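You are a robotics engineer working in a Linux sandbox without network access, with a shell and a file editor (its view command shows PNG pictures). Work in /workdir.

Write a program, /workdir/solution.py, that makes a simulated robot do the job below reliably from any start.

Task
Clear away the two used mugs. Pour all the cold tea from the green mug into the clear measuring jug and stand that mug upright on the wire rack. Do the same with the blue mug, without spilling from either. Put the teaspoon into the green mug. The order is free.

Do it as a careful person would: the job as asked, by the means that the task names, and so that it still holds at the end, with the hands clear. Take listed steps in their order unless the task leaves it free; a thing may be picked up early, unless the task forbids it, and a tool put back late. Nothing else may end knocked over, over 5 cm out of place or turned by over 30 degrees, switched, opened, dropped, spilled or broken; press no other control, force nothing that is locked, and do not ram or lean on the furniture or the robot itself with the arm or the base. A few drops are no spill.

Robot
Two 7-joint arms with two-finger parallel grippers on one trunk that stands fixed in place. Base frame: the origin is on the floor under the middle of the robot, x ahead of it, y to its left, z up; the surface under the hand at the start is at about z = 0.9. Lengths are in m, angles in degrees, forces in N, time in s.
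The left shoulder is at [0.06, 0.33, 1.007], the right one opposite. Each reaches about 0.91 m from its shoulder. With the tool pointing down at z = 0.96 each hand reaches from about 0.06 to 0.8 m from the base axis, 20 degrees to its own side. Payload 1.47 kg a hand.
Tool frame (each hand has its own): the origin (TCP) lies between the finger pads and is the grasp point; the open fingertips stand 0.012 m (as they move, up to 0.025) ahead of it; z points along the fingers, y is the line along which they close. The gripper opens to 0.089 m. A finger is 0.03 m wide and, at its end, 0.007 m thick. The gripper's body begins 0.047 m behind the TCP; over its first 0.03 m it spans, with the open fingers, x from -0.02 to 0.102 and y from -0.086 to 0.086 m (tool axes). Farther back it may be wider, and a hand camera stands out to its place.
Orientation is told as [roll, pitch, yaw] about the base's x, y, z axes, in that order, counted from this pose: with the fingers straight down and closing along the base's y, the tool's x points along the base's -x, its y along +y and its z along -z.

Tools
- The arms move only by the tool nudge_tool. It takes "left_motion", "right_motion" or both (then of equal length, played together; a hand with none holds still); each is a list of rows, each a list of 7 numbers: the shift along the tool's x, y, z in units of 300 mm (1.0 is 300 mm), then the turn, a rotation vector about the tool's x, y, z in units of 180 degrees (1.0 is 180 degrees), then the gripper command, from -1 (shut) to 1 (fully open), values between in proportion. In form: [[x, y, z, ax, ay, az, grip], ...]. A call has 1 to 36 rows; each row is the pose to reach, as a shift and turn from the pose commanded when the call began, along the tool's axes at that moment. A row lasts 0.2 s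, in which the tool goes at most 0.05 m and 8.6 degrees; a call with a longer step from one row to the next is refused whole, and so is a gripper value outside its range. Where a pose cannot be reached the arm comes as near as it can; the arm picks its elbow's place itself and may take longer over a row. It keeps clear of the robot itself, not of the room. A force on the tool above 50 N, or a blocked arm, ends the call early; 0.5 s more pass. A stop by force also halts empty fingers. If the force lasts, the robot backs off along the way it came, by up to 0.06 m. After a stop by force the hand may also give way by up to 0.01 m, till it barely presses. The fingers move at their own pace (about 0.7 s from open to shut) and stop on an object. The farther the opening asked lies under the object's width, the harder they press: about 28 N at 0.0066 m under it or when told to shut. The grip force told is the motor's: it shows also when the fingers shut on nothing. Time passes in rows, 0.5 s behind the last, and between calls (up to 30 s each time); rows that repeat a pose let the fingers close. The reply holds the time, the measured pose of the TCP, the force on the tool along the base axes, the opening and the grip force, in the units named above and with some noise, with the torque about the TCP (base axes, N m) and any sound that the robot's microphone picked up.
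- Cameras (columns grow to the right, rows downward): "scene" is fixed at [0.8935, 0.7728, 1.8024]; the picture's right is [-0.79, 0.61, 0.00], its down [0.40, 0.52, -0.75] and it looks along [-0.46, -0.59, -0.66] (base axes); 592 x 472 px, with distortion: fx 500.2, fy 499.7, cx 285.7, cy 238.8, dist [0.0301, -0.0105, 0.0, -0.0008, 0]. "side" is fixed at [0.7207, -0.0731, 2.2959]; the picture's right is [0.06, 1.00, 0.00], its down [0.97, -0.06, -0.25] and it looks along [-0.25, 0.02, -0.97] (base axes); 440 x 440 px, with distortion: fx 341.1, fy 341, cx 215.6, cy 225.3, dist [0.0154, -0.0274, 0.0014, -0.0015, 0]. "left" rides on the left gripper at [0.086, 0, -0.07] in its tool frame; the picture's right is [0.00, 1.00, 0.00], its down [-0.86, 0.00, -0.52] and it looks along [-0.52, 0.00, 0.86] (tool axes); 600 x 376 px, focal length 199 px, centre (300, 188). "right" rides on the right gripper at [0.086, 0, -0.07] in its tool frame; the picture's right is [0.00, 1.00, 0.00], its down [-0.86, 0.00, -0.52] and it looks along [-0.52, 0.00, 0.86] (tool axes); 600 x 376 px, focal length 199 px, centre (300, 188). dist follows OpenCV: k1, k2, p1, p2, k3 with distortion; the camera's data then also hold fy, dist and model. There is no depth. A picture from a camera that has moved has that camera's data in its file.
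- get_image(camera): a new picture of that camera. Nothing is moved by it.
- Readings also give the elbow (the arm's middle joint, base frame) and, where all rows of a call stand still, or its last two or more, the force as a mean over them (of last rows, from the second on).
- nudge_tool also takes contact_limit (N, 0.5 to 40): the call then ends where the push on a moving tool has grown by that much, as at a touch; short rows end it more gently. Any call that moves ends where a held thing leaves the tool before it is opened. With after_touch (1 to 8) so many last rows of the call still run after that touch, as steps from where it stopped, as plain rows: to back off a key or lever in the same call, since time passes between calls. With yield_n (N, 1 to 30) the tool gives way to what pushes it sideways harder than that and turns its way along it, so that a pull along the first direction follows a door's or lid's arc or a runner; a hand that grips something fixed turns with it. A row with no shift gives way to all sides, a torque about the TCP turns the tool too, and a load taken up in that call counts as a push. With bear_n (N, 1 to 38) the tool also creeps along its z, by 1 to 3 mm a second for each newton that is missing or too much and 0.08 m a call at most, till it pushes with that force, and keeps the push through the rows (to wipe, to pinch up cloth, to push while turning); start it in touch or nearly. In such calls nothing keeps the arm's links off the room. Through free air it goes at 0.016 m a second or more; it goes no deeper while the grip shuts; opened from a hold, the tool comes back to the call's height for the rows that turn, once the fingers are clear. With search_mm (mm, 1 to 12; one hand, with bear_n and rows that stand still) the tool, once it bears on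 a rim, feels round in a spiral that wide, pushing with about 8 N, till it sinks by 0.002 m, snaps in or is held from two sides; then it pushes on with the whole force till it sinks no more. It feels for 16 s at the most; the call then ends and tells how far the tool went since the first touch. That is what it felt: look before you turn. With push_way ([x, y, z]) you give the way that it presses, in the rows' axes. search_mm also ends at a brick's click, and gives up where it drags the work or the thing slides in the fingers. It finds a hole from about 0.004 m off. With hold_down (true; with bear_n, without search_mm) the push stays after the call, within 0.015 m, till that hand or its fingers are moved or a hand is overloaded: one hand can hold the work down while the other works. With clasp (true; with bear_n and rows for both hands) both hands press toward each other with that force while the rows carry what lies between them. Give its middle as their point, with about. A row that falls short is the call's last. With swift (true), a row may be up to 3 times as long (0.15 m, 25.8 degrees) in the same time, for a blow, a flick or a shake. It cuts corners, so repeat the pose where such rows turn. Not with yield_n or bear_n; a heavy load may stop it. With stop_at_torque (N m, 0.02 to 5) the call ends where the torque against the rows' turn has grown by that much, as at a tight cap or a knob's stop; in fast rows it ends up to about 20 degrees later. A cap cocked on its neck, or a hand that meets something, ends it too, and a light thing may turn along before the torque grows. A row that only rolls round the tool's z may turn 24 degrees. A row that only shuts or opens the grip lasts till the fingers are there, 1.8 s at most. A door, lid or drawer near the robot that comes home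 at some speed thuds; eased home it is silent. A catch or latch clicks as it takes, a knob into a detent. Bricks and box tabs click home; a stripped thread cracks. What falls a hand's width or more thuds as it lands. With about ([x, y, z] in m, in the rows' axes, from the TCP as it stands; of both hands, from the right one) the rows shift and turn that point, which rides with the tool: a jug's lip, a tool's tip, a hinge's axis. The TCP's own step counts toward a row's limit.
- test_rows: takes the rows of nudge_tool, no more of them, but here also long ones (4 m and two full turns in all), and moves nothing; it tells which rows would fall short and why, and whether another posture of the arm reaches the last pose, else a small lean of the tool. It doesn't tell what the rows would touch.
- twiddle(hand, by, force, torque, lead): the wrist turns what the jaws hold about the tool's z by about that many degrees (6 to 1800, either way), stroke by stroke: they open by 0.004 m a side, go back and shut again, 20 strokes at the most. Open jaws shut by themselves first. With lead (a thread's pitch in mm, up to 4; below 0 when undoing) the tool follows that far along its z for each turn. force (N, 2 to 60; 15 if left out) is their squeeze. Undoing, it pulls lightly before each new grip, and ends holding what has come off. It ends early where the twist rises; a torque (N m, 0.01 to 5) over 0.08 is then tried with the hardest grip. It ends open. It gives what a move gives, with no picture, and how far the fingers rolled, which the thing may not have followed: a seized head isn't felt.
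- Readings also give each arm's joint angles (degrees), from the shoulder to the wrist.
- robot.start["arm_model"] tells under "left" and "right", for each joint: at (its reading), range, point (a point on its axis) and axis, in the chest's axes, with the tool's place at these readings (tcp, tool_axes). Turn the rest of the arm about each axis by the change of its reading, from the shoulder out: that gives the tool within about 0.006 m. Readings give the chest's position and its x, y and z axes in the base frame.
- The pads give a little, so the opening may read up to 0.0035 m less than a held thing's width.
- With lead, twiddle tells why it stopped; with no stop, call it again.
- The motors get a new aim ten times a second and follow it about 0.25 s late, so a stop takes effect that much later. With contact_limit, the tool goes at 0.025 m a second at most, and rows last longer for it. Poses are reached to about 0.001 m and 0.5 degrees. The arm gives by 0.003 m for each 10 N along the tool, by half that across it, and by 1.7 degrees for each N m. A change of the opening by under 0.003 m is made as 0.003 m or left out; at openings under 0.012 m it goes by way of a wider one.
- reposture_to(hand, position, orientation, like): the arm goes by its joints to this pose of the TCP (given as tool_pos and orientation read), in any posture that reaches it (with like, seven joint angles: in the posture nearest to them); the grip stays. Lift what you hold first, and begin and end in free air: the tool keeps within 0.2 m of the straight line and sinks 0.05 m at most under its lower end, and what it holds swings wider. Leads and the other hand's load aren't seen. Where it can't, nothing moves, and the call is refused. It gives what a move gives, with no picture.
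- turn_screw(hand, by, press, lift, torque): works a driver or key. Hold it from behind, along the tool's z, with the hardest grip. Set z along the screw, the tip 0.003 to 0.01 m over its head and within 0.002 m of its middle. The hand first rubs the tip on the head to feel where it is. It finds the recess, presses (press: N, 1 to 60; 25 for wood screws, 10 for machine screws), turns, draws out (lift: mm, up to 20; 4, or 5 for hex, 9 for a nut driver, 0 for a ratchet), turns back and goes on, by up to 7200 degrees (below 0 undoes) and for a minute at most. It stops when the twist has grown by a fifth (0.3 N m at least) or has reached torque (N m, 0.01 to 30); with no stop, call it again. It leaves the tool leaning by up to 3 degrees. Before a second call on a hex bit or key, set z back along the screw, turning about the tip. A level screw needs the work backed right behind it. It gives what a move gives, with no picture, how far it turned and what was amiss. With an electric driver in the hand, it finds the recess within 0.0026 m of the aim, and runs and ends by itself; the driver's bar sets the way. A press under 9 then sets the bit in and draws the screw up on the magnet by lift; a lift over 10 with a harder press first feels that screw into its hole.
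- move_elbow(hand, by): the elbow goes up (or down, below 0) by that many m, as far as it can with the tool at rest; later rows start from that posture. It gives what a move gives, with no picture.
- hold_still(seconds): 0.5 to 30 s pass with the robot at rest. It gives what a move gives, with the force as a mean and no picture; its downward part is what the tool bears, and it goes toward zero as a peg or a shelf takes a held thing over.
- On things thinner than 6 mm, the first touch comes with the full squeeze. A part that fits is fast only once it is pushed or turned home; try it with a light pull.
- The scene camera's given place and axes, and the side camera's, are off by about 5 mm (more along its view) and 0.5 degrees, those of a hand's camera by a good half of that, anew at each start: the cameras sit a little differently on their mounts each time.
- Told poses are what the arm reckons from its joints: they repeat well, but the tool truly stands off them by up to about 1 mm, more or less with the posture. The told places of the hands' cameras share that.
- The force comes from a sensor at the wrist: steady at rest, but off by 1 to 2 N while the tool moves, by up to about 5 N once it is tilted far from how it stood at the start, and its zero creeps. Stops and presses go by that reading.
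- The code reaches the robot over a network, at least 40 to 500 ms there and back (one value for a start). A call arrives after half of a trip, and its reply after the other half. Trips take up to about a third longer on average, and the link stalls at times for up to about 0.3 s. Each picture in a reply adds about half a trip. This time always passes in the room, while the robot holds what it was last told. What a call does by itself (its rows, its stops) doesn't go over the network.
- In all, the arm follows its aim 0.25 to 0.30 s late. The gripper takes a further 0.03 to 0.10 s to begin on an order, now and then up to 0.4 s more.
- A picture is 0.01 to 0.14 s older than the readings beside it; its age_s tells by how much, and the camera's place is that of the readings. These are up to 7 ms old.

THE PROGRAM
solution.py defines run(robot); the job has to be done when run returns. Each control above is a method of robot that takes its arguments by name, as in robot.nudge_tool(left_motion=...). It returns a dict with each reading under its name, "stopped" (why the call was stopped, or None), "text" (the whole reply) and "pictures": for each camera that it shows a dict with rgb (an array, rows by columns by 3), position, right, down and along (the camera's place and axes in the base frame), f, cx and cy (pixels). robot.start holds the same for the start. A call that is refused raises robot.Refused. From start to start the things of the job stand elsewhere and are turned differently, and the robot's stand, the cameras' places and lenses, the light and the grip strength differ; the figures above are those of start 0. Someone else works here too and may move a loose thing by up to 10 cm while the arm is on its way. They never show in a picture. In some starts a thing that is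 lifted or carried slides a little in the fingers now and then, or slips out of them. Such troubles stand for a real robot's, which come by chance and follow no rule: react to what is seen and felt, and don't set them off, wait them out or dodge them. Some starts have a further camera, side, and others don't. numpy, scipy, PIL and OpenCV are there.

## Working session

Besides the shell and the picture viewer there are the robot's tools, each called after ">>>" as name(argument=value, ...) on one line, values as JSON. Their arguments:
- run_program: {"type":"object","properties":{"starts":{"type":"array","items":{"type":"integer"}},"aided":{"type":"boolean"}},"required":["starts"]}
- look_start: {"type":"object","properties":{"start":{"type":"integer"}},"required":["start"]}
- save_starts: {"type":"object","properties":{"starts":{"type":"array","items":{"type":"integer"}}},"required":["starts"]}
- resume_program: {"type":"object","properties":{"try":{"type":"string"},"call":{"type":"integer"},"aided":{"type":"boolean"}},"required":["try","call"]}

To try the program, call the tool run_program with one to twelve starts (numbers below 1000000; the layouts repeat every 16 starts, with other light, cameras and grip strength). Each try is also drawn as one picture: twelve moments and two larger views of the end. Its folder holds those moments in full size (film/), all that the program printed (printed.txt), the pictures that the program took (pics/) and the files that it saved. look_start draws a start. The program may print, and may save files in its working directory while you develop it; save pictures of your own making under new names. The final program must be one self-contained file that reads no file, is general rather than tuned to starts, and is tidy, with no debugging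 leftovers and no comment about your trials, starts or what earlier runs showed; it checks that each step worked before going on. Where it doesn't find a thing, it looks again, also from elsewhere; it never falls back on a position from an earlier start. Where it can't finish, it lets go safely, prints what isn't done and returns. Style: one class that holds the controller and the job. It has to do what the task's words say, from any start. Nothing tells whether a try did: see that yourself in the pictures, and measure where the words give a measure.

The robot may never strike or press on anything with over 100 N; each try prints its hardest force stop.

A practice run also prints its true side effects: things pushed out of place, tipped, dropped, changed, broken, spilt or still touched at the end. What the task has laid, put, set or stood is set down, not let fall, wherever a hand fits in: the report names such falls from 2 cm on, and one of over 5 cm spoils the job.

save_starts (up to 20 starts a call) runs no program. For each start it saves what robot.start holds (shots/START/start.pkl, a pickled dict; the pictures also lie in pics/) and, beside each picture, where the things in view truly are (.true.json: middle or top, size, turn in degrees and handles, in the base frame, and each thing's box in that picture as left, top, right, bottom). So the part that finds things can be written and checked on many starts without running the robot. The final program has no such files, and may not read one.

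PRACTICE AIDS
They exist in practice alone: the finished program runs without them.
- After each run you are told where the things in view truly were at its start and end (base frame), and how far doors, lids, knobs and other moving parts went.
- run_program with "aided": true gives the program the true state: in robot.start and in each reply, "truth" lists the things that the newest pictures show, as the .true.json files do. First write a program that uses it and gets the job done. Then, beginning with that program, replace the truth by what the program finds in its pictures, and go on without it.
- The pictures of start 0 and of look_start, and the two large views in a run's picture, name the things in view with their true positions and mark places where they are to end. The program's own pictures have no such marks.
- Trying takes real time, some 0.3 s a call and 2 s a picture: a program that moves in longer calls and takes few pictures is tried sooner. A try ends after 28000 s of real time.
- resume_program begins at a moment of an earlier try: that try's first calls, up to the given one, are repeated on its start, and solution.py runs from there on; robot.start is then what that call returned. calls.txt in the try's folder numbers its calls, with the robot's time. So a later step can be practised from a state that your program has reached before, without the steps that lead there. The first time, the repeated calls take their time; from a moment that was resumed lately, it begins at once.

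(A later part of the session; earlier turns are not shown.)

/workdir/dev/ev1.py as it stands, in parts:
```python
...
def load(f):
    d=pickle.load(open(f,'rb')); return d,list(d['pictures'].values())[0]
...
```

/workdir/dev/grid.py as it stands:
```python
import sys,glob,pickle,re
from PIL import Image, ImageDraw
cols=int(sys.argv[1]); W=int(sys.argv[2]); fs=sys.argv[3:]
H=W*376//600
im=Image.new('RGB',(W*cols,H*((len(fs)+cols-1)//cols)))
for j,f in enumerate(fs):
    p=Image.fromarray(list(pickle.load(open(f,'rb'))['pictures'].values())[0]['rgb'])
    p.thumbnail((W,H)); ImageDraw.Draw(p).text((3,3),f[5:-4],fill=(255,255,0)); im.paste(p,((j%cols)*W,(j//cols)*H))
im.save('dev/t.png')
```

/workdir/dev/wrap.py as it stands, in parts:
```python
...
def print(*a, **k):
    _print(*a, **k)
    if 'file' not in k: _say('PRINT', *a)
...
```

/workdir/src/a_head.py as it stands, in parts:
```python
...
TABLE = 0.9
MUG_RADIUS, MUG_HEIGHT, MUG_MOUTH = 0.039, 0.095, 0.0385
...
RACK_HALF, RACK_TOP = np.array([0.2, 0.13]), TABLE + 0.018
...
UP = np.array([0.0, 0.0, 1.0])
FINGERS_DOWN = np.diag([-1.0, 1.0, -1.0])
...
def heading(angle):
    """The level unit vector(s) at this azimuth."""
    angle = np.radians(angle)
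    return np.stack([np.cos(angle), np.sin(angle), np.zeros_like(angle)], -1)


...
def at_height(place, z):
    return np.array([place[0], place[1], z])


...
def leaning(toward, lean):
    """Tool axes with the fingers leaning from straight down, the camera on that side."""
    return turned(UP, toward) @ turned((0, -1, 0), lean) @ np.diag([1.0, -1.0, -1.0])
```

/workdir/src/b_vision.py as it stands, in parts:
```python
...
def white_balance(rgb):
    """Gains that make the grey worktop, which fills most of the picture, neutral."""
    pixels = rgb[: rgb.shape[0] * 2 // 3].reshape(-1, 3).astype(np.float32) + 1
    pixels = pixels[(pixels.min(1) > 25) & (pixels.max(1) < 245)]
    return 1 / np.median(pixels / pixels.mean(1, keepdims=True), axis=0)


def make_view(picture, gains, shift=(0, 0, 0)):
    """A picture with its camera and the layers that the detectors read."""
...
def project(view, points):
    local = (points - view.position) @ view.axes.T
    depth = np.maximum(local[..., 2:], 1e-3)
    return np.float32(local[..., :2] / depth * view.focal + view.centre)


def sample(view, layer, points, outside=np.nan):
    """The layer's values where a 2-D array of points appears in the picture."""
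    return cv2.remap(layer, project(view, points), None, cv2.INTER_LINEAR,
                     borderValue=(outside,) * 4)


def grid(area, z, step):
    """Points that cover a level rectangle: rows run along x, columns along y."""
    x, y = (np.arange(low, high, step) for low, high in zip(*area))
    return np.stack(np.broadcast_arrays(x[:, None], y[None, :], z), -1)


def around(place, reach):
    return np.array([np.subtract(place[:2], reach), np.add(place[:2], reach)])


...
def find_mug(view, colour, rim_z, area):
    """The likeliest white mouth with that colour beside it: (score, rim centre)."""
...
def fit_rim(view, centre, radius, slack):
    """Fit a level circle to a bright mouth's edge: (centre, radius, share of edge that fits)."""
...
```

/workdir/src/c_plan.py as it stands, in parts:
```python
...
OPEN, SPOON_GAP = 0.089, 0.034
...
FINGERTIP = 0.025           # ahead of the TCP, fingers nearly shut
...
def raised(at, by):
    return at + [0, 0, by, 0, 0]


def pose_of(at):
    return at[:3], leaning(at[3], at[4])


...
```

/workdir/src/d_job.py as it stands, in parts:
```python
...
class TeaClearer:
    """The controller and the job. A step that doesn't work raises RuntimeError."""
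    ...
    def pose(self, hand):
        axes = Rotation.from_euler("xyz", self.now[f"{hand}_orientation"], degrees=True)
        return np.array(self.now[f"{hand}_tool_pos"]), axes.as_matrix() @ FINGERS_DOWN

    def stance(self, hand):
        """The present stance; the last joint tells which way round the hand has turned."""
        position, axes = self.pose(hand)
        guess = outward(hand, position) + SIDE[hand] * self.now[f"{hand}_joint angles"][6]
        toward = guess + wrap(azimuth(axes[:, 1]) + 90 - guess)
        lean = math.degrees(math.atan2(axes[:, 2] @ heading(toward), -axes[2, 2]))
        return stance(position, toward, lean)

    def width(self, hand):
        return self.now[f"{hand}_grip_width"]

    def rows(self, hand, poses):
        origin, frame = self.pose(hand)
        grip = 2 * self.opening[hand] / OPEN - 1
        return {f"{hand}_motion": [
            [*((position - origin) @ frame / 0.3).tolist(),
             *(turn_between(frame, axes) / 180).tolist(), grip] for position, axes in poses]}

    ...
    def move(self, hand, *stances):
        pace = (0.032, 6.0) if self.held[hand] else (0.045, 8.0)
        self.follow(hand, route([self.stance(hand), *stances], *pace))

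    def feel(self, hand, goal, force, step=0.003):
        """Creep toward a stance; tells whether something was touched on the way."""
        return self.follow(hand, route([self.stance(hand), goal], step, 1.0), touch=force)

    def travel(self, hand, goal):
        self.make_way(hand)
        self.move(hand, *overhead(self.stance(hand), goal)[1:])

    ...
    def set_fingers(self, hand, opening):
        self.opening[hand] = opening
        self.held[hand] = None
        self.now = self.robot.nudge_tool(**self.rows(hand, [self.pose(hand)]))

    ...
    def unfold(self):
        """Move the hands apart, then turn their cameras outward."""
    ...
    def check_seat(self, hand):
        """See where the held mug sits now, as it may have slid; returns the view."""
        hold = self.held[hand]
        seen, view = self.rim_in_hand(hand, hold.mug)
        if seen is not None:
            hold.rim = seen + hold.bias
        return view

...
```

View /workdir/dev/t.png

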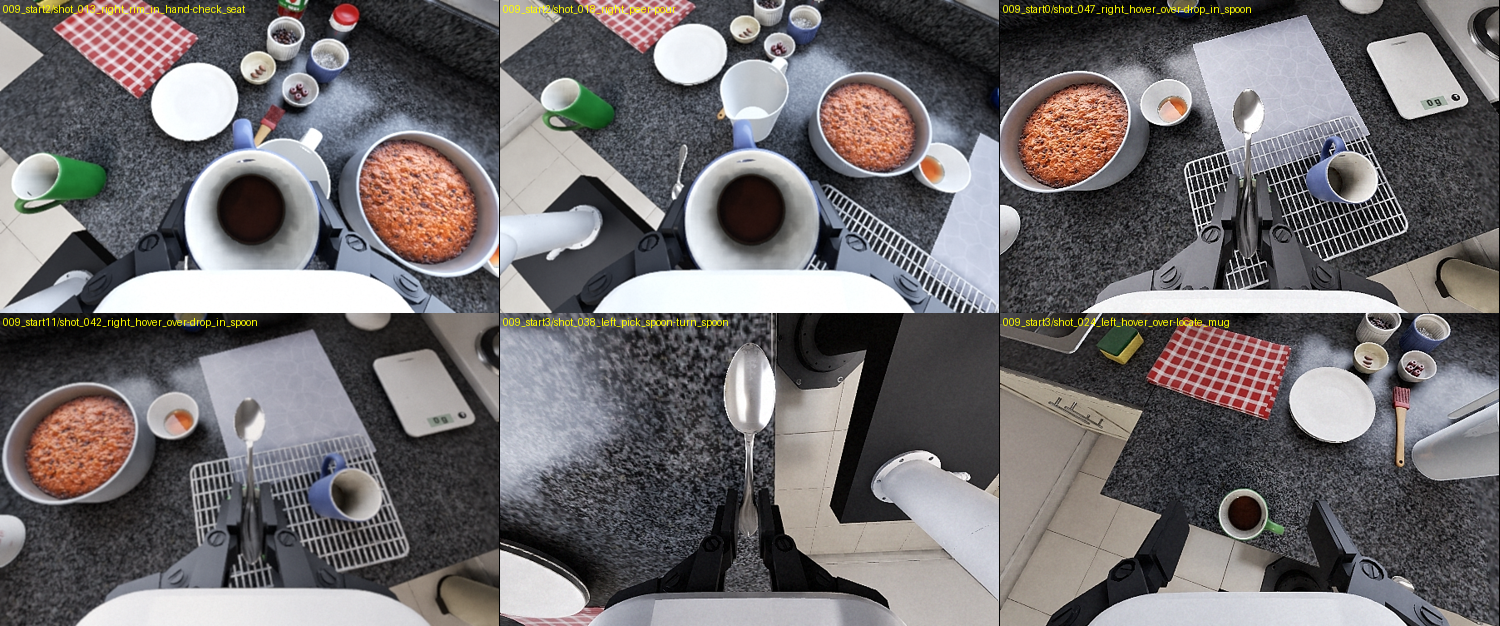

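```bash
cd /workdir && grep -A2 "shot.* pour<clear_mug" runs/009_start*/log.txt | grep -v "shot" | grep -v '^--' | sed 's/runs.009_start//; s/.log.txt-  */ /' | paste - - | awk '{print $1,$3,$12,$13}' | sort | uniq -c | awk '{printf "%s:%s %s %s %s; ", $1,$2,$3,$4,$5}' | cut -c1-2500; echo; sed -n 42,56p runs/009_start2/log.txt | cut -c1-200; python3 dev/grid.py 3 500 runs/009_start2/shot_012* runs/009_start2/shot_010* runs/009_start12/shot_012*
```

```text
1:0 [0.737, 0.0599, 0.6528]; 1:0 [0.792, 0.0587, 0.6667]; 1:10 [0.7632, 0.0592, 0.6389]; 1:10 [0.8419, 0.0592, 0.6806]; 1:11 [0.7119, 0.0599, 0.6528]; 1:11 [0.7178, 0.0602, 0.625]; 1:12 [0.7245, 0.0601, 0.6528]; 1:12 [0.7865, 0.0582, 0.6806]; 1:2 [0.6675, 0.0607, 0.6667]; 1:2 [0.7083, 0.058, 0.6389]; 1:2 [0.7143, 0.0581, 0.6389]; 1:2 [0.7143, 0.0582, 0.6528]; 1:2 [0.7148, 0.0581, 0.6389]; 1:2 [0.7156, 0.0581, 0.625]; 1:2 [0.7156, 0.0581, 0.6389]; 1:2 [0.7163, 0.0582, 0.6528]; 1:2 [0.7167, 0.058, 0.6389]; 1:2 [0.7187, 0.0583, 0.6111]; 1:2 [0.7225, 0.0578, 0.6389]; 1:2 [0.723, 0.0582, 0.625]; 1:2 [0.7276, 0.0581, 0.6389]; 1:2 [0.7277, 0.058, 0.6389]; 1:2 [0.7282, 0.0581, 0.6389]; 1:2 [0.7288, 0.058, 0.6389]; 1:2 [0.7322, 0.058, 0.6389]; 1:2 [0.7412, 0.0581, 0.625]; 1:2 [0.7444, 0.0581, 0.6389]; 1:2 [0.7466, 0.0581, 0.6389]; 1:2 [0.75, 0.058, 0.6528]; 1:2 [0.7505, 0.0582, 0.6389]; 1:2 [0.7512, 0.0581, 0.6389]; 1:2 [0.7645, 0.058, 0.6389]; 1:2 [0.7688, 0.0581, 0.625]; 1:2 [0.7797, 0.0581, 0.6389]; 1:2 [0.7814, 0.0581, 0.6528]; 1:2 [0.7853, 0.0581, 0.6389]; 1:3 [0.7048, 0.0603, 0.6389]; 1:3 [0.8091, 0.0584, 0.6944]; 1:4 [0.6932, 0.06, 0.6667]; 1:4 [0.7442, 0.0599, 0.6667]; 1:5 [0.7206, 0.0601, 0.6667]; 1:5 [0.7325, 0.0593, 0.6389]; 1:6 [0.7459, 0.0594, 0.6389]; 1:6 [0.7822, 0.0589, 0.6806]; 1:7 [0.6659, 0.0611, 0.6389]; 1:7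 [0.7864, 0.0586, 0.6667]; 1:8 [0.7031, 0.0604, 0.6528]; 1:8 [0.8245, 0.0593, 0.6806]; 1:9 [0.7443, 0.0587, 0.6528]; 1:9 [0.7758, 0.0588, 0.625]; 

18   shot 8 right rim_in_hand<pick_mug<clear_mug 
       find_mug [0.6838, [0.451, -0.0609, 0.9955]]
       fit_rim [[0.4505, -0.06, 0.9955], 0.0347, 0.75]
19 39.9 right set_fingers<pick_mug<clear_mug [0.4505, -0.0607, 0.9776] q [21, -15, 6, 143, 66, 33, -93] F [-0.8, 0.3, -0.1] w 0.0787  
20 41.8 right pick_mug<clear_mug [0.4516, -0.0608, 1.0069] q [20, -18, 6, 141, 60, 37, -87] F [-0.8, 0.3, -3.4] w 0.0787  
21   shot 9 right rim_in_hand<check_seat<pick_mug [('mug', [0.456, -0.044, 0.977], 76.0, 0)]
       find_mug [0.6799, [0.4516, -0.0608, 1.0249]]
       fit_rim [[0.4514, -0.06, 1.0249], 0.0347, 0.7639]
22 46.2 right travel<peer<pour [0.4364, -0.0516, 1.1795] q [0, -37, 28, 130, 33, 40, -23] F [-1.0, 0.5, -4.2] w 0.0787  
23   shot 10 right peer<pour<clear_mug [('mug', [0.45, -0.04, 1.15], 43.0, 0)]
       find_jug [0.7255, [0.594, 0.064, 1.045]]
       fit_rim [[0.5934, 0.0642, 1.045], 0.0585, 0.7361]
24   shot 11 right rim_in_hand<check_seat<pour [('mug', [0.45, -0.04, 1.149], 43.0, 0)]
       find_mug [0.641, [0.4364, -0.0516, 1.1975]]
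       fit_rim [[0.4375, -0.0513, 1.1975], 0.0347, 0.7361]
```

View /workdir/dev/t.png

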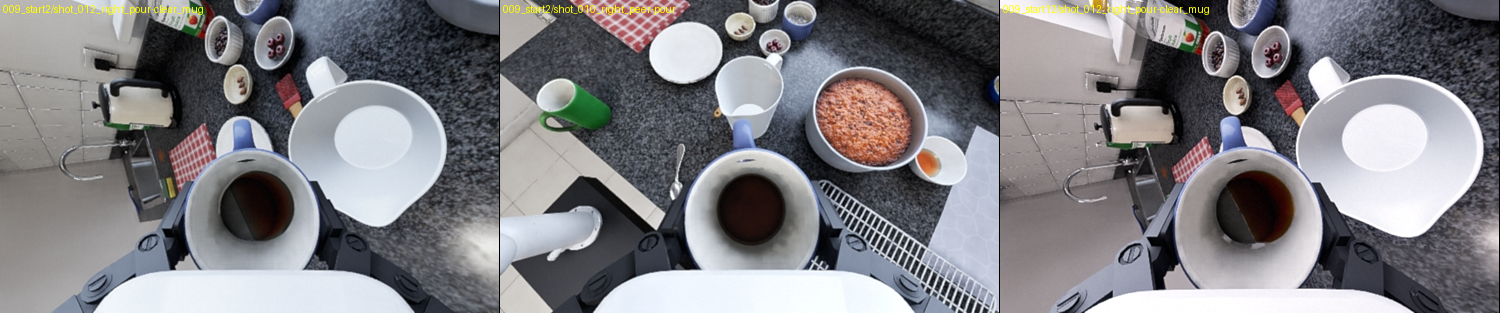

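```bash
cd /workdir && sed -n 57,62p runs/009_start2/log.txt | cut -c1-160; python3 - <<'E'
import glob,pickle,numpy as np,runpy,re
from scipy.spatial.transform import Rotation as R
for d in sorted(glob.glob('runs/009_start*'),key=lambda s:int(s.split('start')[1])):
    out=[]
    for f in sorted(glob.glob(d+'/shot_*check_seat.pkl')):
        p=pickle.load(open(f,'rb')); h=f.split('_')[3] if False else ('left' if '_left_' in f else 'right')
        pos=np.array(p[h+'_tool_pos'])
        m=[t for t in p.get('truth',[]) if t['name']=='mug']
        if not m: continue
        t=min(m,key=lambda t:np.linalg.norm(np.array(t['centre'])-pos))
        out.append(f"{h[0]}{(t['centre'][2]-pos[2])*1000:.0f}/{t['tilt']}")
    print(d[-8:],' '.join(out[:16]))
E
```

```text
25   test every row is in reach
26 51.1 right travel<pour<clear_mug [0.5474, 0.0887, 1.1501] q [-18, 5, 61, 104, -16, 29, 15] F [-0.7, 0.2, -4.4] w 0.0787  
27 55.5 right pour<clear_mug [0.5843, 0.1146, 1.1419] q [0, 16, 46, 94, -27, 32, 92] F [-0.9, 0.2, -3.6] w 0.0787  
28   shot 12 right pour<clear_mug [('mug', [0.599, 0.135, 1.116], -3.0, 48)]
       find_jug [0.7645, [0.5994, 0.0722, 1.045]]
       fit_rim [[0.598, 0.0762, 1.045], 0.058, 0.6389]
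9_start0 r-29/0 r-30/1 r-30/1 r-29/1 l-30/1 l-29/1 l-30/1 l-29/0 r-30/1 r-30/0
9_start2 r-30/0 r-30/0 r-30/1 r-31/0 r-30/1 r-30/0 r-29/0 r-31/0 r-30/0 r-31/0 r-30/1 r-31/1 r-30/0 r-30/1 r-29/0 r-30/0
9_start3 r-30/1 r-30/0 r-29/4 r-29/4 l-30/1 l-29/1 l-29/1 l-32/2 l-41/9
9_start4 r-30/0 r-32/0 r-32/0 r-39/0 l-29/1 l-28/1 l-30/1 l-32/2
9_start5 r-30/1 r-30/0 r-29/2 r-29/2 l-30/0 l-30/1 l-30/1 l-30/0 r-30/1 r-30/0
9_start6 r-29/1 r-31/1 r-28/0 r-29/0 l-29/0 l-30/1 l-29/1 l-29/1 r-30/1 r-30/1
9_start7 r-32/1 r-32/1 r-37/8 r-44/10 l-30/1 l-31/0 l-30/0 l-30/1
9_start8 r-29/1 r-29/1 r-30/0 r-36/1 l-30/1 l-30/1 l-29/3 l-34/2
9_start9 r-29/1 r-30/1 r-30/0 r-29/0 l-30/0 l-30/0 l-30/0 l-29/0
_start10 r-29/1 r-29/0 r-30/0 r-29/0 l-29/0 l-30/0 l-28/6 l-28/6 l-30/1 l-31/1 l-30/1 l-29/1
_start11 r-30/0 r-30/0 r-29/0 r-29/0 l-30/0 l-30/1 l-31/0 l-30/0 r-30/0 r-30/1
_start12 r-30/1 r-30/0 r-30/0 r-30/0 l-31/1 l-31/0 l-30/1 l-31/1
```

```bash
cd /workdir && cat > dev/exp_spoon.py <<'E'


def run(robot):
    j = TeaClearer(robot); j.unfold(); h = "right"
    log = open("exp.txt", "w")
    def say(*a): print(*a, file=log, flush=True)
    def truth():
        r = robot.get_image(camera=h)
        t = [t for t in r["truth"] if t["name"] == "teaspoon"]
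        return t[0] if t else None
    j.travel(h, stance((0.44, 0.09, 1.15), 48))
    for lean, u in [(45, -0.03), (45, -0.015), (45, 0.0), (45, 0.012), (0, -0.02), (0, -0.005), (0, 0.006)]:
        t = truth(); say("---", lean, u, t["centre"], t["yaw"], t["tilt"], t["size"])
        mid, ang = np.array(t["centre"]), t["yaw"]
        edge = np.array([-0.015 if lean else 0.0, 0, FINGERTIP])
        g = stance(at_height(mid + u * heading(ang), TABLE) - leaning(ang, lean) @ edge, ang, lean)
        j.opening[h] = 0.03
        j.move(h, raised(g, 0.05), raised(g, 0.012))
        touched = j.feel(h, raised(g, -0.006), 2, 0.002)
        say("touch", touched, round(j.pose(h)[0][2] - g[2], 4), j.now[h + "_wrist_force"])
        j.move(h, raised(j.stance(h), 0.0008))
        g = j.stance(h)
        j.set_fingers(h, 0)
        say("w", j.width(h), "dz", round(j.pose(h)[0][2] - g[2], 4), j.now[h + "_wrist_force"])
        j.move(h, raised(g, 0.06)); t = truth()
        say("lifted w", j.width(h), t["centre"], t["yaw"], t["tilt"])
        if j.width(h) < 0.002: continue
        tip = at_height(mid + 0.062 * heading(ang), TABLE + 0.004); local = (tip - g[:3]) @ pose_of(g)[1]
        low = stance(g[:3], ang, lean - 25); low[2] += TABLE - (low[:3] + pose_of(low)[1] @ local)[2]
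        j.move(h, raised(low, 0.03), raised(low, 0.008)); f0 = robot.hold_still(seconds=0.5)[h + "_wrist_force"][2]
        fs = []
        for dz in np.arange(0.004, -0.0125, -0.002):
            j.now = robot.nudge_tool(**j.rows(h, [pose_of(raised(low, dz))] * 3)); fs.append(round(j.now[h + "_wrist_force"][2] - f0, 1))
        t = truth(); say("press", fs, "w", j.width(h), "tilt", t["tilt"])
        j.move(h, raised(low, 0.03), raised(g, 0.04)); t = truth(); say("after", t["centre"], t["tilt"])
        j.feel(h, raised(g, 0.003), 3); j.set_fingers(h, 0.03); j.move(h, raised(g, 0.08)); j.set_fingers(h, OPEN)
E
cat src/a_head.py src/b_vision.py src/c_plan.py src/d_job.py dev/exp_spoon.py > solution.py
```

```text
(no output)
```

>>> run_program(starts=[12], aided=true)

```text
start 12: the program crashed; ended at 137 s after 93 calls; force stops 0; side effects: teaspoon is still touched; picture: runs/010_start12/film.png
truly, at the start (base frame, m): mug middle [0.423, 0.437, 0.947], turned 3.0 degrees; measuring jug middle [0.665, 0.02, 0.972], turned 0.0 degrees; rack top [0.476, -0.412, 0.918], turned 90.0 degrees; mug middle [0.493, -0.073, 0.947], turned 77.0 degrees; teaspoon middle [0.495, 0.142, 0.906], turned 49.0 degrees
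truly, at the end (base frame, m): mug middle [0.423, 0.437, 0.947], turned 3.0 degrees; measuring jug middle [0.665, 0.02, 0.972], turned 0.0 degrees; rack top [0.476, -0.412, 0.918], turned 90.0 degrees; mug middle [0.493, -0.073, 0.947], turned 77.0 degrees; teaspoon middle [0.54, 0.164, 0.964], turned 46.0 degrees; pastry brush middle [0.712, 0.105, 0.906], turned 4.0 degrees; side plate middle [0.708, 0.279, 0.916], turned -70.0 degrees; side plate middle [0.708, 0.28, 0.91], turned -90.0 degrees; top drawer middle [0.582, 0.4, 0.779], slid to 0.0 (shut 0.0, open 0.475); glace cherry middle [0.859, 0.089, 0.916], turned 60.0 degrees; glace cherry middle [0.867, 0.108, 0.916], turned 10.0 degrees; almond dish middle [0.865, 0.21, 0.915], turned -90.0 degrees; cherry dish middle [0.872, 0.095, 0.915], turned -90.0 degrees; glace cherry middle [0.878, 0.082, 0.916], turned -90.0 degrees; glace cherry middle [0.885, 0.1, 0.916], turned -40.0 degrees; second drawer middle [0.582, 0.4, 0.635], slid to 0.0 (shut 0.0, open 0.475)
truly, parts that move: top drawer slides from 0 (shut) to 475 (open) mm: 0 at the start, 0 to 0 on the way, 0 at the end; second drawer slides from 0 (shut) to 475 (open) mm: 0 at the start, 0 to 0 on the way, 0 at the end
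Traceback (most recent call last):
  File "solution.py", line 1118, in run
    j.move(h, raised(low, 0.03), raised(low, 0.008)); f0 = robot.hold_still(seconds=0.5)[h + "_wrist_force"][2]
    ~~~~~~^^^^^^^^^^^^^^^^^^^^^^^^^^^^^^^^^^^^^^^^^^
  File "solution.py", line 488, in move
    self.follow(hand, route([self.stance(hand), *stances], *pace))
    ~~~~~~~~~~~^^^^^^^^^^^^^^^^^^^^^^^^^^^^^^^^^^^^^^^^^^^^^^^^^^^
  File "solution.py", line 483, in follow
    raise RuntimeError(f"the {hand} hand fell short of its goal")
RuntimeError: the right hand fell short of its goal
```

```bash
cd /workdir && cat runs/010_start12/exp.txt
```

```text
--- 45 -0.03 [0.495, 0.142, 0.906] 49.0 1 [0.138, 0.028, 0.013]
touch True 0.0002 [0.2, 0.5, 0.2]
w 0.0 dz 0.0002 [0.6, 0.3, -0.4]
lifted w 0.0 [0.541, 0.164, 0.906] 46.0 1
--- 45 -0.015 [0.541, 0.164, 0.906] 46.0 1 [0.138, 0.028, 0.013]
touch True 0.0004 [0.3, 0.6, 0.4]
w 0.0099 dz -0.0001 [0.4, 0.3, 0.0]
lifted w 0.0099 [0.542, 0.164, 0.966] 47.0 1
press [0.0, -0.3, 0.2, 1.1, 0.0, 0.2, 1.0, 1.0, 0.9] w 0.0096 tilt 16
after [0.541, 0.164, 0.949] 8
--- 45 0.0 [0.541, 0.163, 0.906] 46.0 1 [0.138, 0.028, 0.013]
touch True 0.0004 [0.6, 0.4, 0.1]
w 0.0065 dz 0.0002 [0.4, 0.0, -0.1]
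lifted w 0.0065 [0.541, 0.163, 0.965] 46.0 2
press [0.0, 0.3, 1.2, 1.3, 0.8, 1.7, 0.8, 1.5, 0.8] w 0.0065 tilt 14
after [0.542, 0.163, 0.947] 11
--- 45 0.012 [0.539, 0.162, 0.906] 46.0 1 [0.138, 0.028, 0.013]
touch True 0.0001 [0.5, 0.1, 0.3]
w 0.0052 dz 0.0008 [0.5, 0.5, 0.9]
lifted w 0.0052 [0.54, 0.163, 0.964] 46.0 1
press [-0.2, 0.6, 3.7, 4.8, 3.8, 3.5, 4.3, 2.9, 3.1] w 0.0052 tilt 4
after [0.542, 0.165, 0.935] 21
--- 0 -0.02 [0.541, 0.164, 0.906] 46.0 1 [0.138, 0.028, 0.013]
touch True 0.0003 [0.0, 0.2, 0.7]
w 0.0135 dz 0.0 [-0.1, 0.0, 0.0]
lifted w 0.0135 [0.541, 0.164, 0.965] 46.0 1
```

```bash
cd /workdir && python3 - <<'E'
import glob,pickle,numpy as np
# places of table-standing things over time, per run (changes > 1.5 cm)
for d in sorted(glob.glob('runs/009_start*')+glob.glob('runs/008*'),key=lambda s:int(s.split('start')[1])):
    seen={}; out=[]
    for f in sorted(glob.glob(d+'/shot_*.pkl')):
        p=pickle.load(open(f,'rb'))
        for t in p.get('truth',[]):
            n=t['name']
            if n in('mug','teaspoon','measuring jug','cooling rack','rack') and t['centre'][2]<0.975 and (n!='mug' or t['centre'][2]<0.95):
                c=np.array(t['centre'][:2]); L=seen.setdefault(n,[])
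                if all(np.linalg.norm(c-x)>0.012 for x in L):
                    if len(L)>=(2 if n=='mug' else 1): out.append(f"{n[:5]}{c.tolist()}@{f.split('/')[-1][5:30]}")
                    L.append(c)
    print(d[5:],' '.join(out[:3]))
E
python3 dev/grid.py 3 500 runs/009_start4/shot_044* $(ls runs/009_start12/shot_*right_drop_in* | head -2)  $(ls runs/009_start12/shot_*hover_over-stow*) $(ls runs/009_start8/shot_*hover_over-stow*) runs/009_start7/shot_015*
```

```text
Traceback (most recent call last):
  File "<stdin>", line 9, in <module>
KeyError: 'centre'
```

View /workdir/dev/t.png

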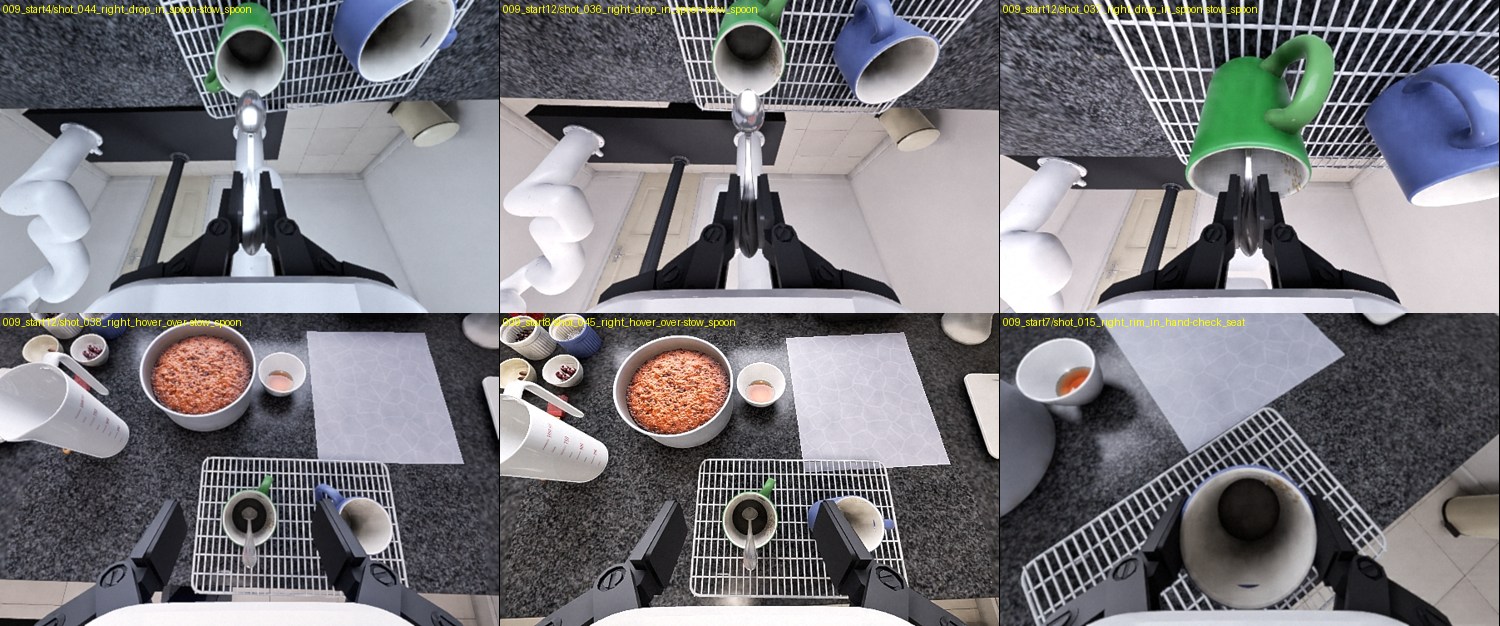

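```bash
cd /workdir && cat > dev/moves.py <<'E'
import glob,pickle,numpy as np,sys
for d in sorted(sum([glob.glob(a) for a in sys.argv[1:]],[]),key=lambda s:int(s.split('start')[1])):
    seen={}; out=[]
    for f in sorted(glob.glob(d+'/shot_*.pkl')):
        p=pickle.load(open(f,'rb'))
        for t in p.get('truth',[]):
            n=t['name']
            if 'centre' not in t: continue
            if n in('mug','teaspoon','measuring jug','cooling rack') and t['centre'][2]<0.975 and (n!='mug' or t['centre'][2]<0.95):
                c=np.array(t['centre'][:2]); L=seen.setdefault(n,[])
                if all(np.linalg.norm(c-x)>0.012 for x in L):
                    if len(L)>=(2 if n=='mug' else 1): out.append(f"{n[:5]}{c.tolist()}@{f.split('/')[-1][5:30]}")
                    L.append(c)
    print(d[5:],' '.join(out[:3]))
E
python3 dev/moves.py 'runs/009_start*' 'runs/008*'
```

```text
009_start0 mug[0.443, -0.027]@029_right_hover_over-loca teasp[0.48, 0.165]@039_right_guesses-locate_ teasp[0.408, 0.086]@044_right_peer-locate_spo
008_start0 mug[0.444, -0.028]@029_right_hover_over-loca
008_start1 
009_start2 mug[0.447, 0.04]@032_right_hover_over-loca
009_start3 teasp[0.186, 0.154]@039_right_guesses-locate_
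009_start4 teasp[0.47, 0.115]@038_right_guesses-locate_
009_start5 mug[0.439, -0.037]@030_right_hover_over-loca teasp[0.578, 0.225]@040_right_guesses-locate_
009_start6 mug[0.448, -0.055]@029_right_hover_over-loca
009_start7 teasp[0.457, 0.032]@033_right_guesses-locate_ teasp[0.465, -0.042]@036_right_guesses-locate_ teasp[0.096, 0.259]@040_right_guesses-locate_
009_start8 teasp[0.463, 0.1]@037_right_guesses-locate_
009_start9 
009_start10 mug[0.403, 0.017]@029_right_hover_over-loca mug[0.432, 0.082]@038_left_pick_mug-clear_m mug[0.448, 0.111]@039_left_hover_over-locat
009_start11 mug[0.495, -0.102]@030_right_hover_over-loca teasp[0.456, 0.055]@058_right_guesses-locate_
009_start12 
```

```bash
cd /workdir && grep -h " park" runs/009_start*/log.txt | sed 's/.* \(left\|right\) park.* q \(\[[^]]*\]\).*/\1 \2/' | python3 -c "
import sys,numpy as np
from collections import Counter
c=Counter()
for l in sys.stdin:
    h,q=l.split(' ',1); q=eval(q); c[(h,tuple(int(round(x/30)*30) for x in q))]+=1
for k,v in sorted(c.items()): print(k,v)
"; echo; grep -A1 "peer<stand_on_rack<" runs/009_start*/log.txt | grep find_rack | awk '{print $1,$3}' | sed 's/runs.009_start//; s/.log.txt-//' | tr '\n' ' '; echo; python3 - <<'E'
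import glob,re
for d in sorted(glob.glob('runs/009_start*'),key=lambda s:int(s.split('start')[1])):
    L=open(d+'/log.txt').read().split('\n'); out={}
    for i,l in enumerate(L):
        m=re.search(r'shot \d+ (left|right) (hover_over<calibrate|rim_in_hand<pick_mug)',l)
        if m:
            r=[x for x in L[i+1:i+4] if 'fit_rim' in x][0]; r=eval(r.split('fit_rim')[1])[1]
            dist=0.265 if 'hover' in l else 0.092
            out.setdefault(m[1],[]).append(round(1000*dist*(0.0389/r-1),1))
    print(d[-7:],{k:v[:3] for k,v in out.items()})
E
grep "test" runs/009_start*/log.txt | grep -v "every row" | sed 's/runs.009_start//' | cut -c1-170 | awk -F: '{c[$1]++; if(c[$1]<=1) print}'
```

```text
('left', (-60, -60, 0, 120, 0, 60, 0)) 3
('left', (-30, -60, -30, 120, -30, 60, 0)) 29
('left', (-30, -60, 0, 120, -30, 60, 0)) 10
('left', (-30, -60, 0, 120, 0, 60, 0)) 12
('left', (0, -60, -30, 120, -30, 60, 0)) 11
('left', (0, -60, -30, 120, -30, 60, 30)) 43
('left', (30, -60, -30, 120, -60, 90, 30)) 3
('left', (60, -90, -30, 120, -90, 120, 60)) 1
('left', (60, -90, -30, 120, -60, 120, 60)) 1
('right', (-150, 60, 150, 120, -60, 90, 30)) 18
('right', (-150, 90, 150, 120, -60, 90, 30)) 1
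('right', (-120, 90, 150, 120, -60, 90, 30)) 2
('right', (-60, -60, 0, 120, 0, 60, 0)) 3
('right', (-30, -60, -30, 120, -30, 60, 0)) 8
('right', (-30, -60, 0, 120, -30, 60, 0)) 4
('right', (-30, -60, 0, 120, 0, 60, 0)) 65
('right', (0, -60, -30, 120, -30, 60, 30)) 4

0 [0.5335, 0 [0.5348, 10 [0.544, 11 [0.4996, 11 [0.4826, 12 [0.5191, 12 [0.5941, 2 [0.4085, 2 [0.6537, 3 [0.4681, 3 [0.6857, 4 [0.4192, 4 [0.6715, 5 [0.6107, 5 [0.5309, 5 [0.5813, 6 [0.5175, 6 [0.4416, 7 [0.6765, 7 [0.5822, 8 [0.433, 8 [0.624, 9 [0.4793, 9 [0.5014, 
_start0 {'right': [0.0, -0.7, 1.0], 'left': [6.3, 6.3, 6.6]}
_start2 {'right': [8.4, 7.0, 11.1], 'left': [-0.7, 0.0, -0.2]}
_start3 {'right': [-2.0, -2.7, 0.5], 'left': [7.7, 7.7, 7.4]}
_start4 {'right': [-1.4, -2.0, 1.9], 'left': [0.0, 1.4, 0.2]}
_start5 {'right': [-1.4, -0.7, -0.5], 'left': [0.7, 1.4, 3.4]}
_start6 {'right': [2.8, 0.7, 2.4], 'left': [2.8, 3.5, 2.7]}
_start7 {'right': [-7.3, -7.3, -3.4], 'left': [6.3, 6.3, 7.1]}
_start8 {'right': [-1.4, -2.0, -0.5], 'left': [2.8, 3.5, 3.7]}
_start9 {'right': [6.3, 5.6, 7.4], 'left': [4.2, 4.2, 6.6]}
start10 {'right': [-1.4, -0.7, 1.9], 'left': [1.4, 1.4, 1.7]}
start11 {'right': [-2.7, -3.4, 0.7], 'left': [0.7, 2.1, 2.4]}
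start12 {'right': [-2.0, -2.0, -0.2], 'left': [7.0, 7.0, 8.2]}
3/log.txt:105   test right hand would fall short: row 8 (row 8: the arm is stretched; short by 0.006 m and 3.0 degrees; another posture of the arm reaches the last pose)
4/log.txt:179   test right hand would fall short: row 7, 8, 9 (row 7: the arm is stretched; short by 0.004 m and 2.0 degrees; another posture of the arm reaches the last 
5/log.txt:71   test left hand would fall short: row 5, 6 (row 5: the arm is stretched; short by 0.029 m and 1.0 degrees; another posture of the arm reaches the last pose)
```

```bash
cd /workdir && cat > dev/lib.py <<'E'
import glob,pickle,numpy as np,cv2,re
ns={}
exec(''.join(open('/workdir/src/'+f).read() for f in ('a_head.py','b_vision.py','c_plan.py','d_job.py')),ns)
globals().update(ns)
def load(f):
    p=pickle.load(open(f,'rb')); h=list(p['pictures'])[0]; pic=p['pictures'][h]
    axes=Rotation.from_euler('xyz',p[h+'_orientation'],degrees=True).as_matrix()@FINGERS_DOWN
    g=p.get('gains'); g=white_balance(pic['rgb']) if g is None else g
    sh=p.get('shift'); sh=np.zeros(3) if sh is None else axes@sh
    return p,h,make_view(pic,g,sh),np.array(p[h+'_tool_pos']),axes
def runs(*pats): return sorted(sum([glob.glob('/workdir/runs/'+a) for a in pats],[]),key=lambda s:(int(s.split('start')[1]),s))
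E
cat > dev/ev2.py <<'E'
import sys; sys.path.insert(0,'dev'); from lib import *
for d in runs(*sys.argv[1:]):
    out=[]
    for f in sorted(glob.glob(d+'/shot_*hover_over-[ls]*.pkl'))[:9]:
        p,h,v,pos,axes=load(f)
        best=max(((*find_mug(v,c,z+MUG_HEIGHT,around(pos,0.02)),c) for c in('green','blue') for z in (TABLE,RACK_TOP)),key=lambda x:x[0])
        if best[0]<0.5: continue
        rim,_,_=fit_rim(v,best[1],MUG_MOUTH,0.006)
        b=grid(around((0,0),0.03),0.0,0.001); disc=np.linalg.norm(b,axis=-1)<0.026
        rgb=sample(v,v.rgb,b+rim-UP*0.085,0); r,g,_=cv2.split(cv2.GaussianBlur(rgb,(0,0),3))
        red=np.median(((r-g)/(r+g+8))[disc])
        L=cv2.GaussianBlur(sample(v,v.light,b+rim-UP*0.085,0),(0,0),1.5)[disc]
        out.append(f"{best[2][0]}:{red:.2f}/{np.percentile(L,92)-np.percentile(L,25):.2f}")
    print(d[-8:],' '.join(out))
E
python3 dev/ev2.py '009*' '008_start1'
```

```text
9_start0 
8_start1 
9_start2 
9_start3 
9_start4 
9_start5 
9_start6 
9_start7 
9_start8 
9_start9 
_start10 
_start11 
_start12 
```

```bash
cd /workdir && python3 - <<'E'
import sys; sys.path.insert(0,'dev'); from lib import *
f=sorted(glob.glob('runs/009_start12/shot_*hover_over-[ls]*.pkl'))[0]
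p,h,v,pos,axes=load(f); print(pos,find_mug(v,'blue',0.995,around(pos,0.02)),find_mug(v,'blue',0.995,around(pos,0.08)))
E
sed -i 's/around(pos,0.02)/around(pos,0.07)/' dev/ev2.py; python3 dev/ev2.py '009*' '008_start1'
```

```text
[ 0.4886 -0.0806  1.1507] (0.0, array([ 0.4686, -0.1006,  0.995 ])) (0.9787466526031494, array([ 0.4886, -0.0886,  0.995 ]))
9_start0 b:0.38/0.12 b:0.04/0.21 g:0.39/0.08 g:0.03/0.51 g:0.04/0.20 g:0.01/0.97
8_start1 b:0.37/0.16 b:0.03/0.16 g:0.37/0.11 g:0.03/0.45 g:0.03/0.42 g:0.03/1.00
9_start2 b:0.35/0.13 b:0.35/0.15 b:0.35/0.15 b:0.36/0.18 b:0.35/0.14 b:0.36/0.16 b:0.01/0.17 g:0.35/0.14 g:0.03/0.54
9_start3 b:0.37/0.19 b:0.03/0.18 g:0.37/0.11 g:0.39/0.12 g:0.03/0.48
9_start4 b:0.37/0.28 b:0.03/0.19 g:0.37/0.11 g:0.03/0.54 g:0.03/0.65
9_start5 b:0.41/0.13 b:0.04/0.19 g:0.38/0.05 g:0.03/0.48 g:0.03/0.16
9_start6 b:0.37/0.15 b:0.03/0.15 g:0.37/0.07 g:0.03/0.45 g:0.02/0.19
9_start7 b:0.40/0.11 b:0.05/0.16 g:0.39/0.24
9_start8 b:0.38/0.13 b:0.03/0.20 g:0.39/0.10 g:0.03/1.06
9_start9 b:0.40/0.08 b:0.03/0.19 g:0.40/0.09
_start10 b:0.39/0.09 b:0.04/0.19 g:0.41/0.11 g:0.04/0.51 g:0.04/0.72 g:0.04/0.53 g:0.04/0.68 g:0.04/0.57
_start11 b:0.39/0.11 b:0.03/0.19 g:0.36/0.23 g:0.03/0.38 g:0.02/0.17
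_start12 b:0.37/0.09 b:0.03/0.19 g:0.39/0.08 g:0.02/0.45 g:0.02/0.47 g:0.03/1.08
```

```bash
cd /workdir && cat > dev/crops.py <<'E'
import sys; sys.path.insert(0,'dev'); from lib import *
from PIL import Image, ImageDraw
T=[]
for d in runs(*sys.argv[2:]):
    for f in sorted(glob.glob(d+'/shot_*hover_over-[ls]*.pkl'))[-int(sys.argv[1]):]:
        p,h,v,pos,axes=load(f)
        best=max(((*find_mug(v,'green',z+MUG_HEIGHT,around(pos,0.09)),) for z in (TABLE,RACK_TOP)),key=lambda x:x[0])
        if best[0]<0.4: continue
        c=project(v,best[1]).astype(int); im=Image.fromarray(list(p['pictures'].values())[0]['rgb']).crop((c[0]-55,c[1]-55,c[0]+55,c[1]+55)).resize((200,200),Image.BICUBIC)
        ImageDraw.Draw(im).text((2,2),d[-7:]+' '+f.split('/')[-1][5:9]+h[0],fill=(255,255,0)); T.append(im)
W=Image.new('RGB',(200*7,200*((len(T)+6)//7)))
for i,t in enumerate(T): W.paste(t,(i%7*200,i//7*200))
W.save('dev/t.png')
E
python3 dev/crops.py 2 009_start0 008_start1 009_start4 009_start8 009_start10 009_start12 009_start5 009_start3
```

```text
(no output)
```

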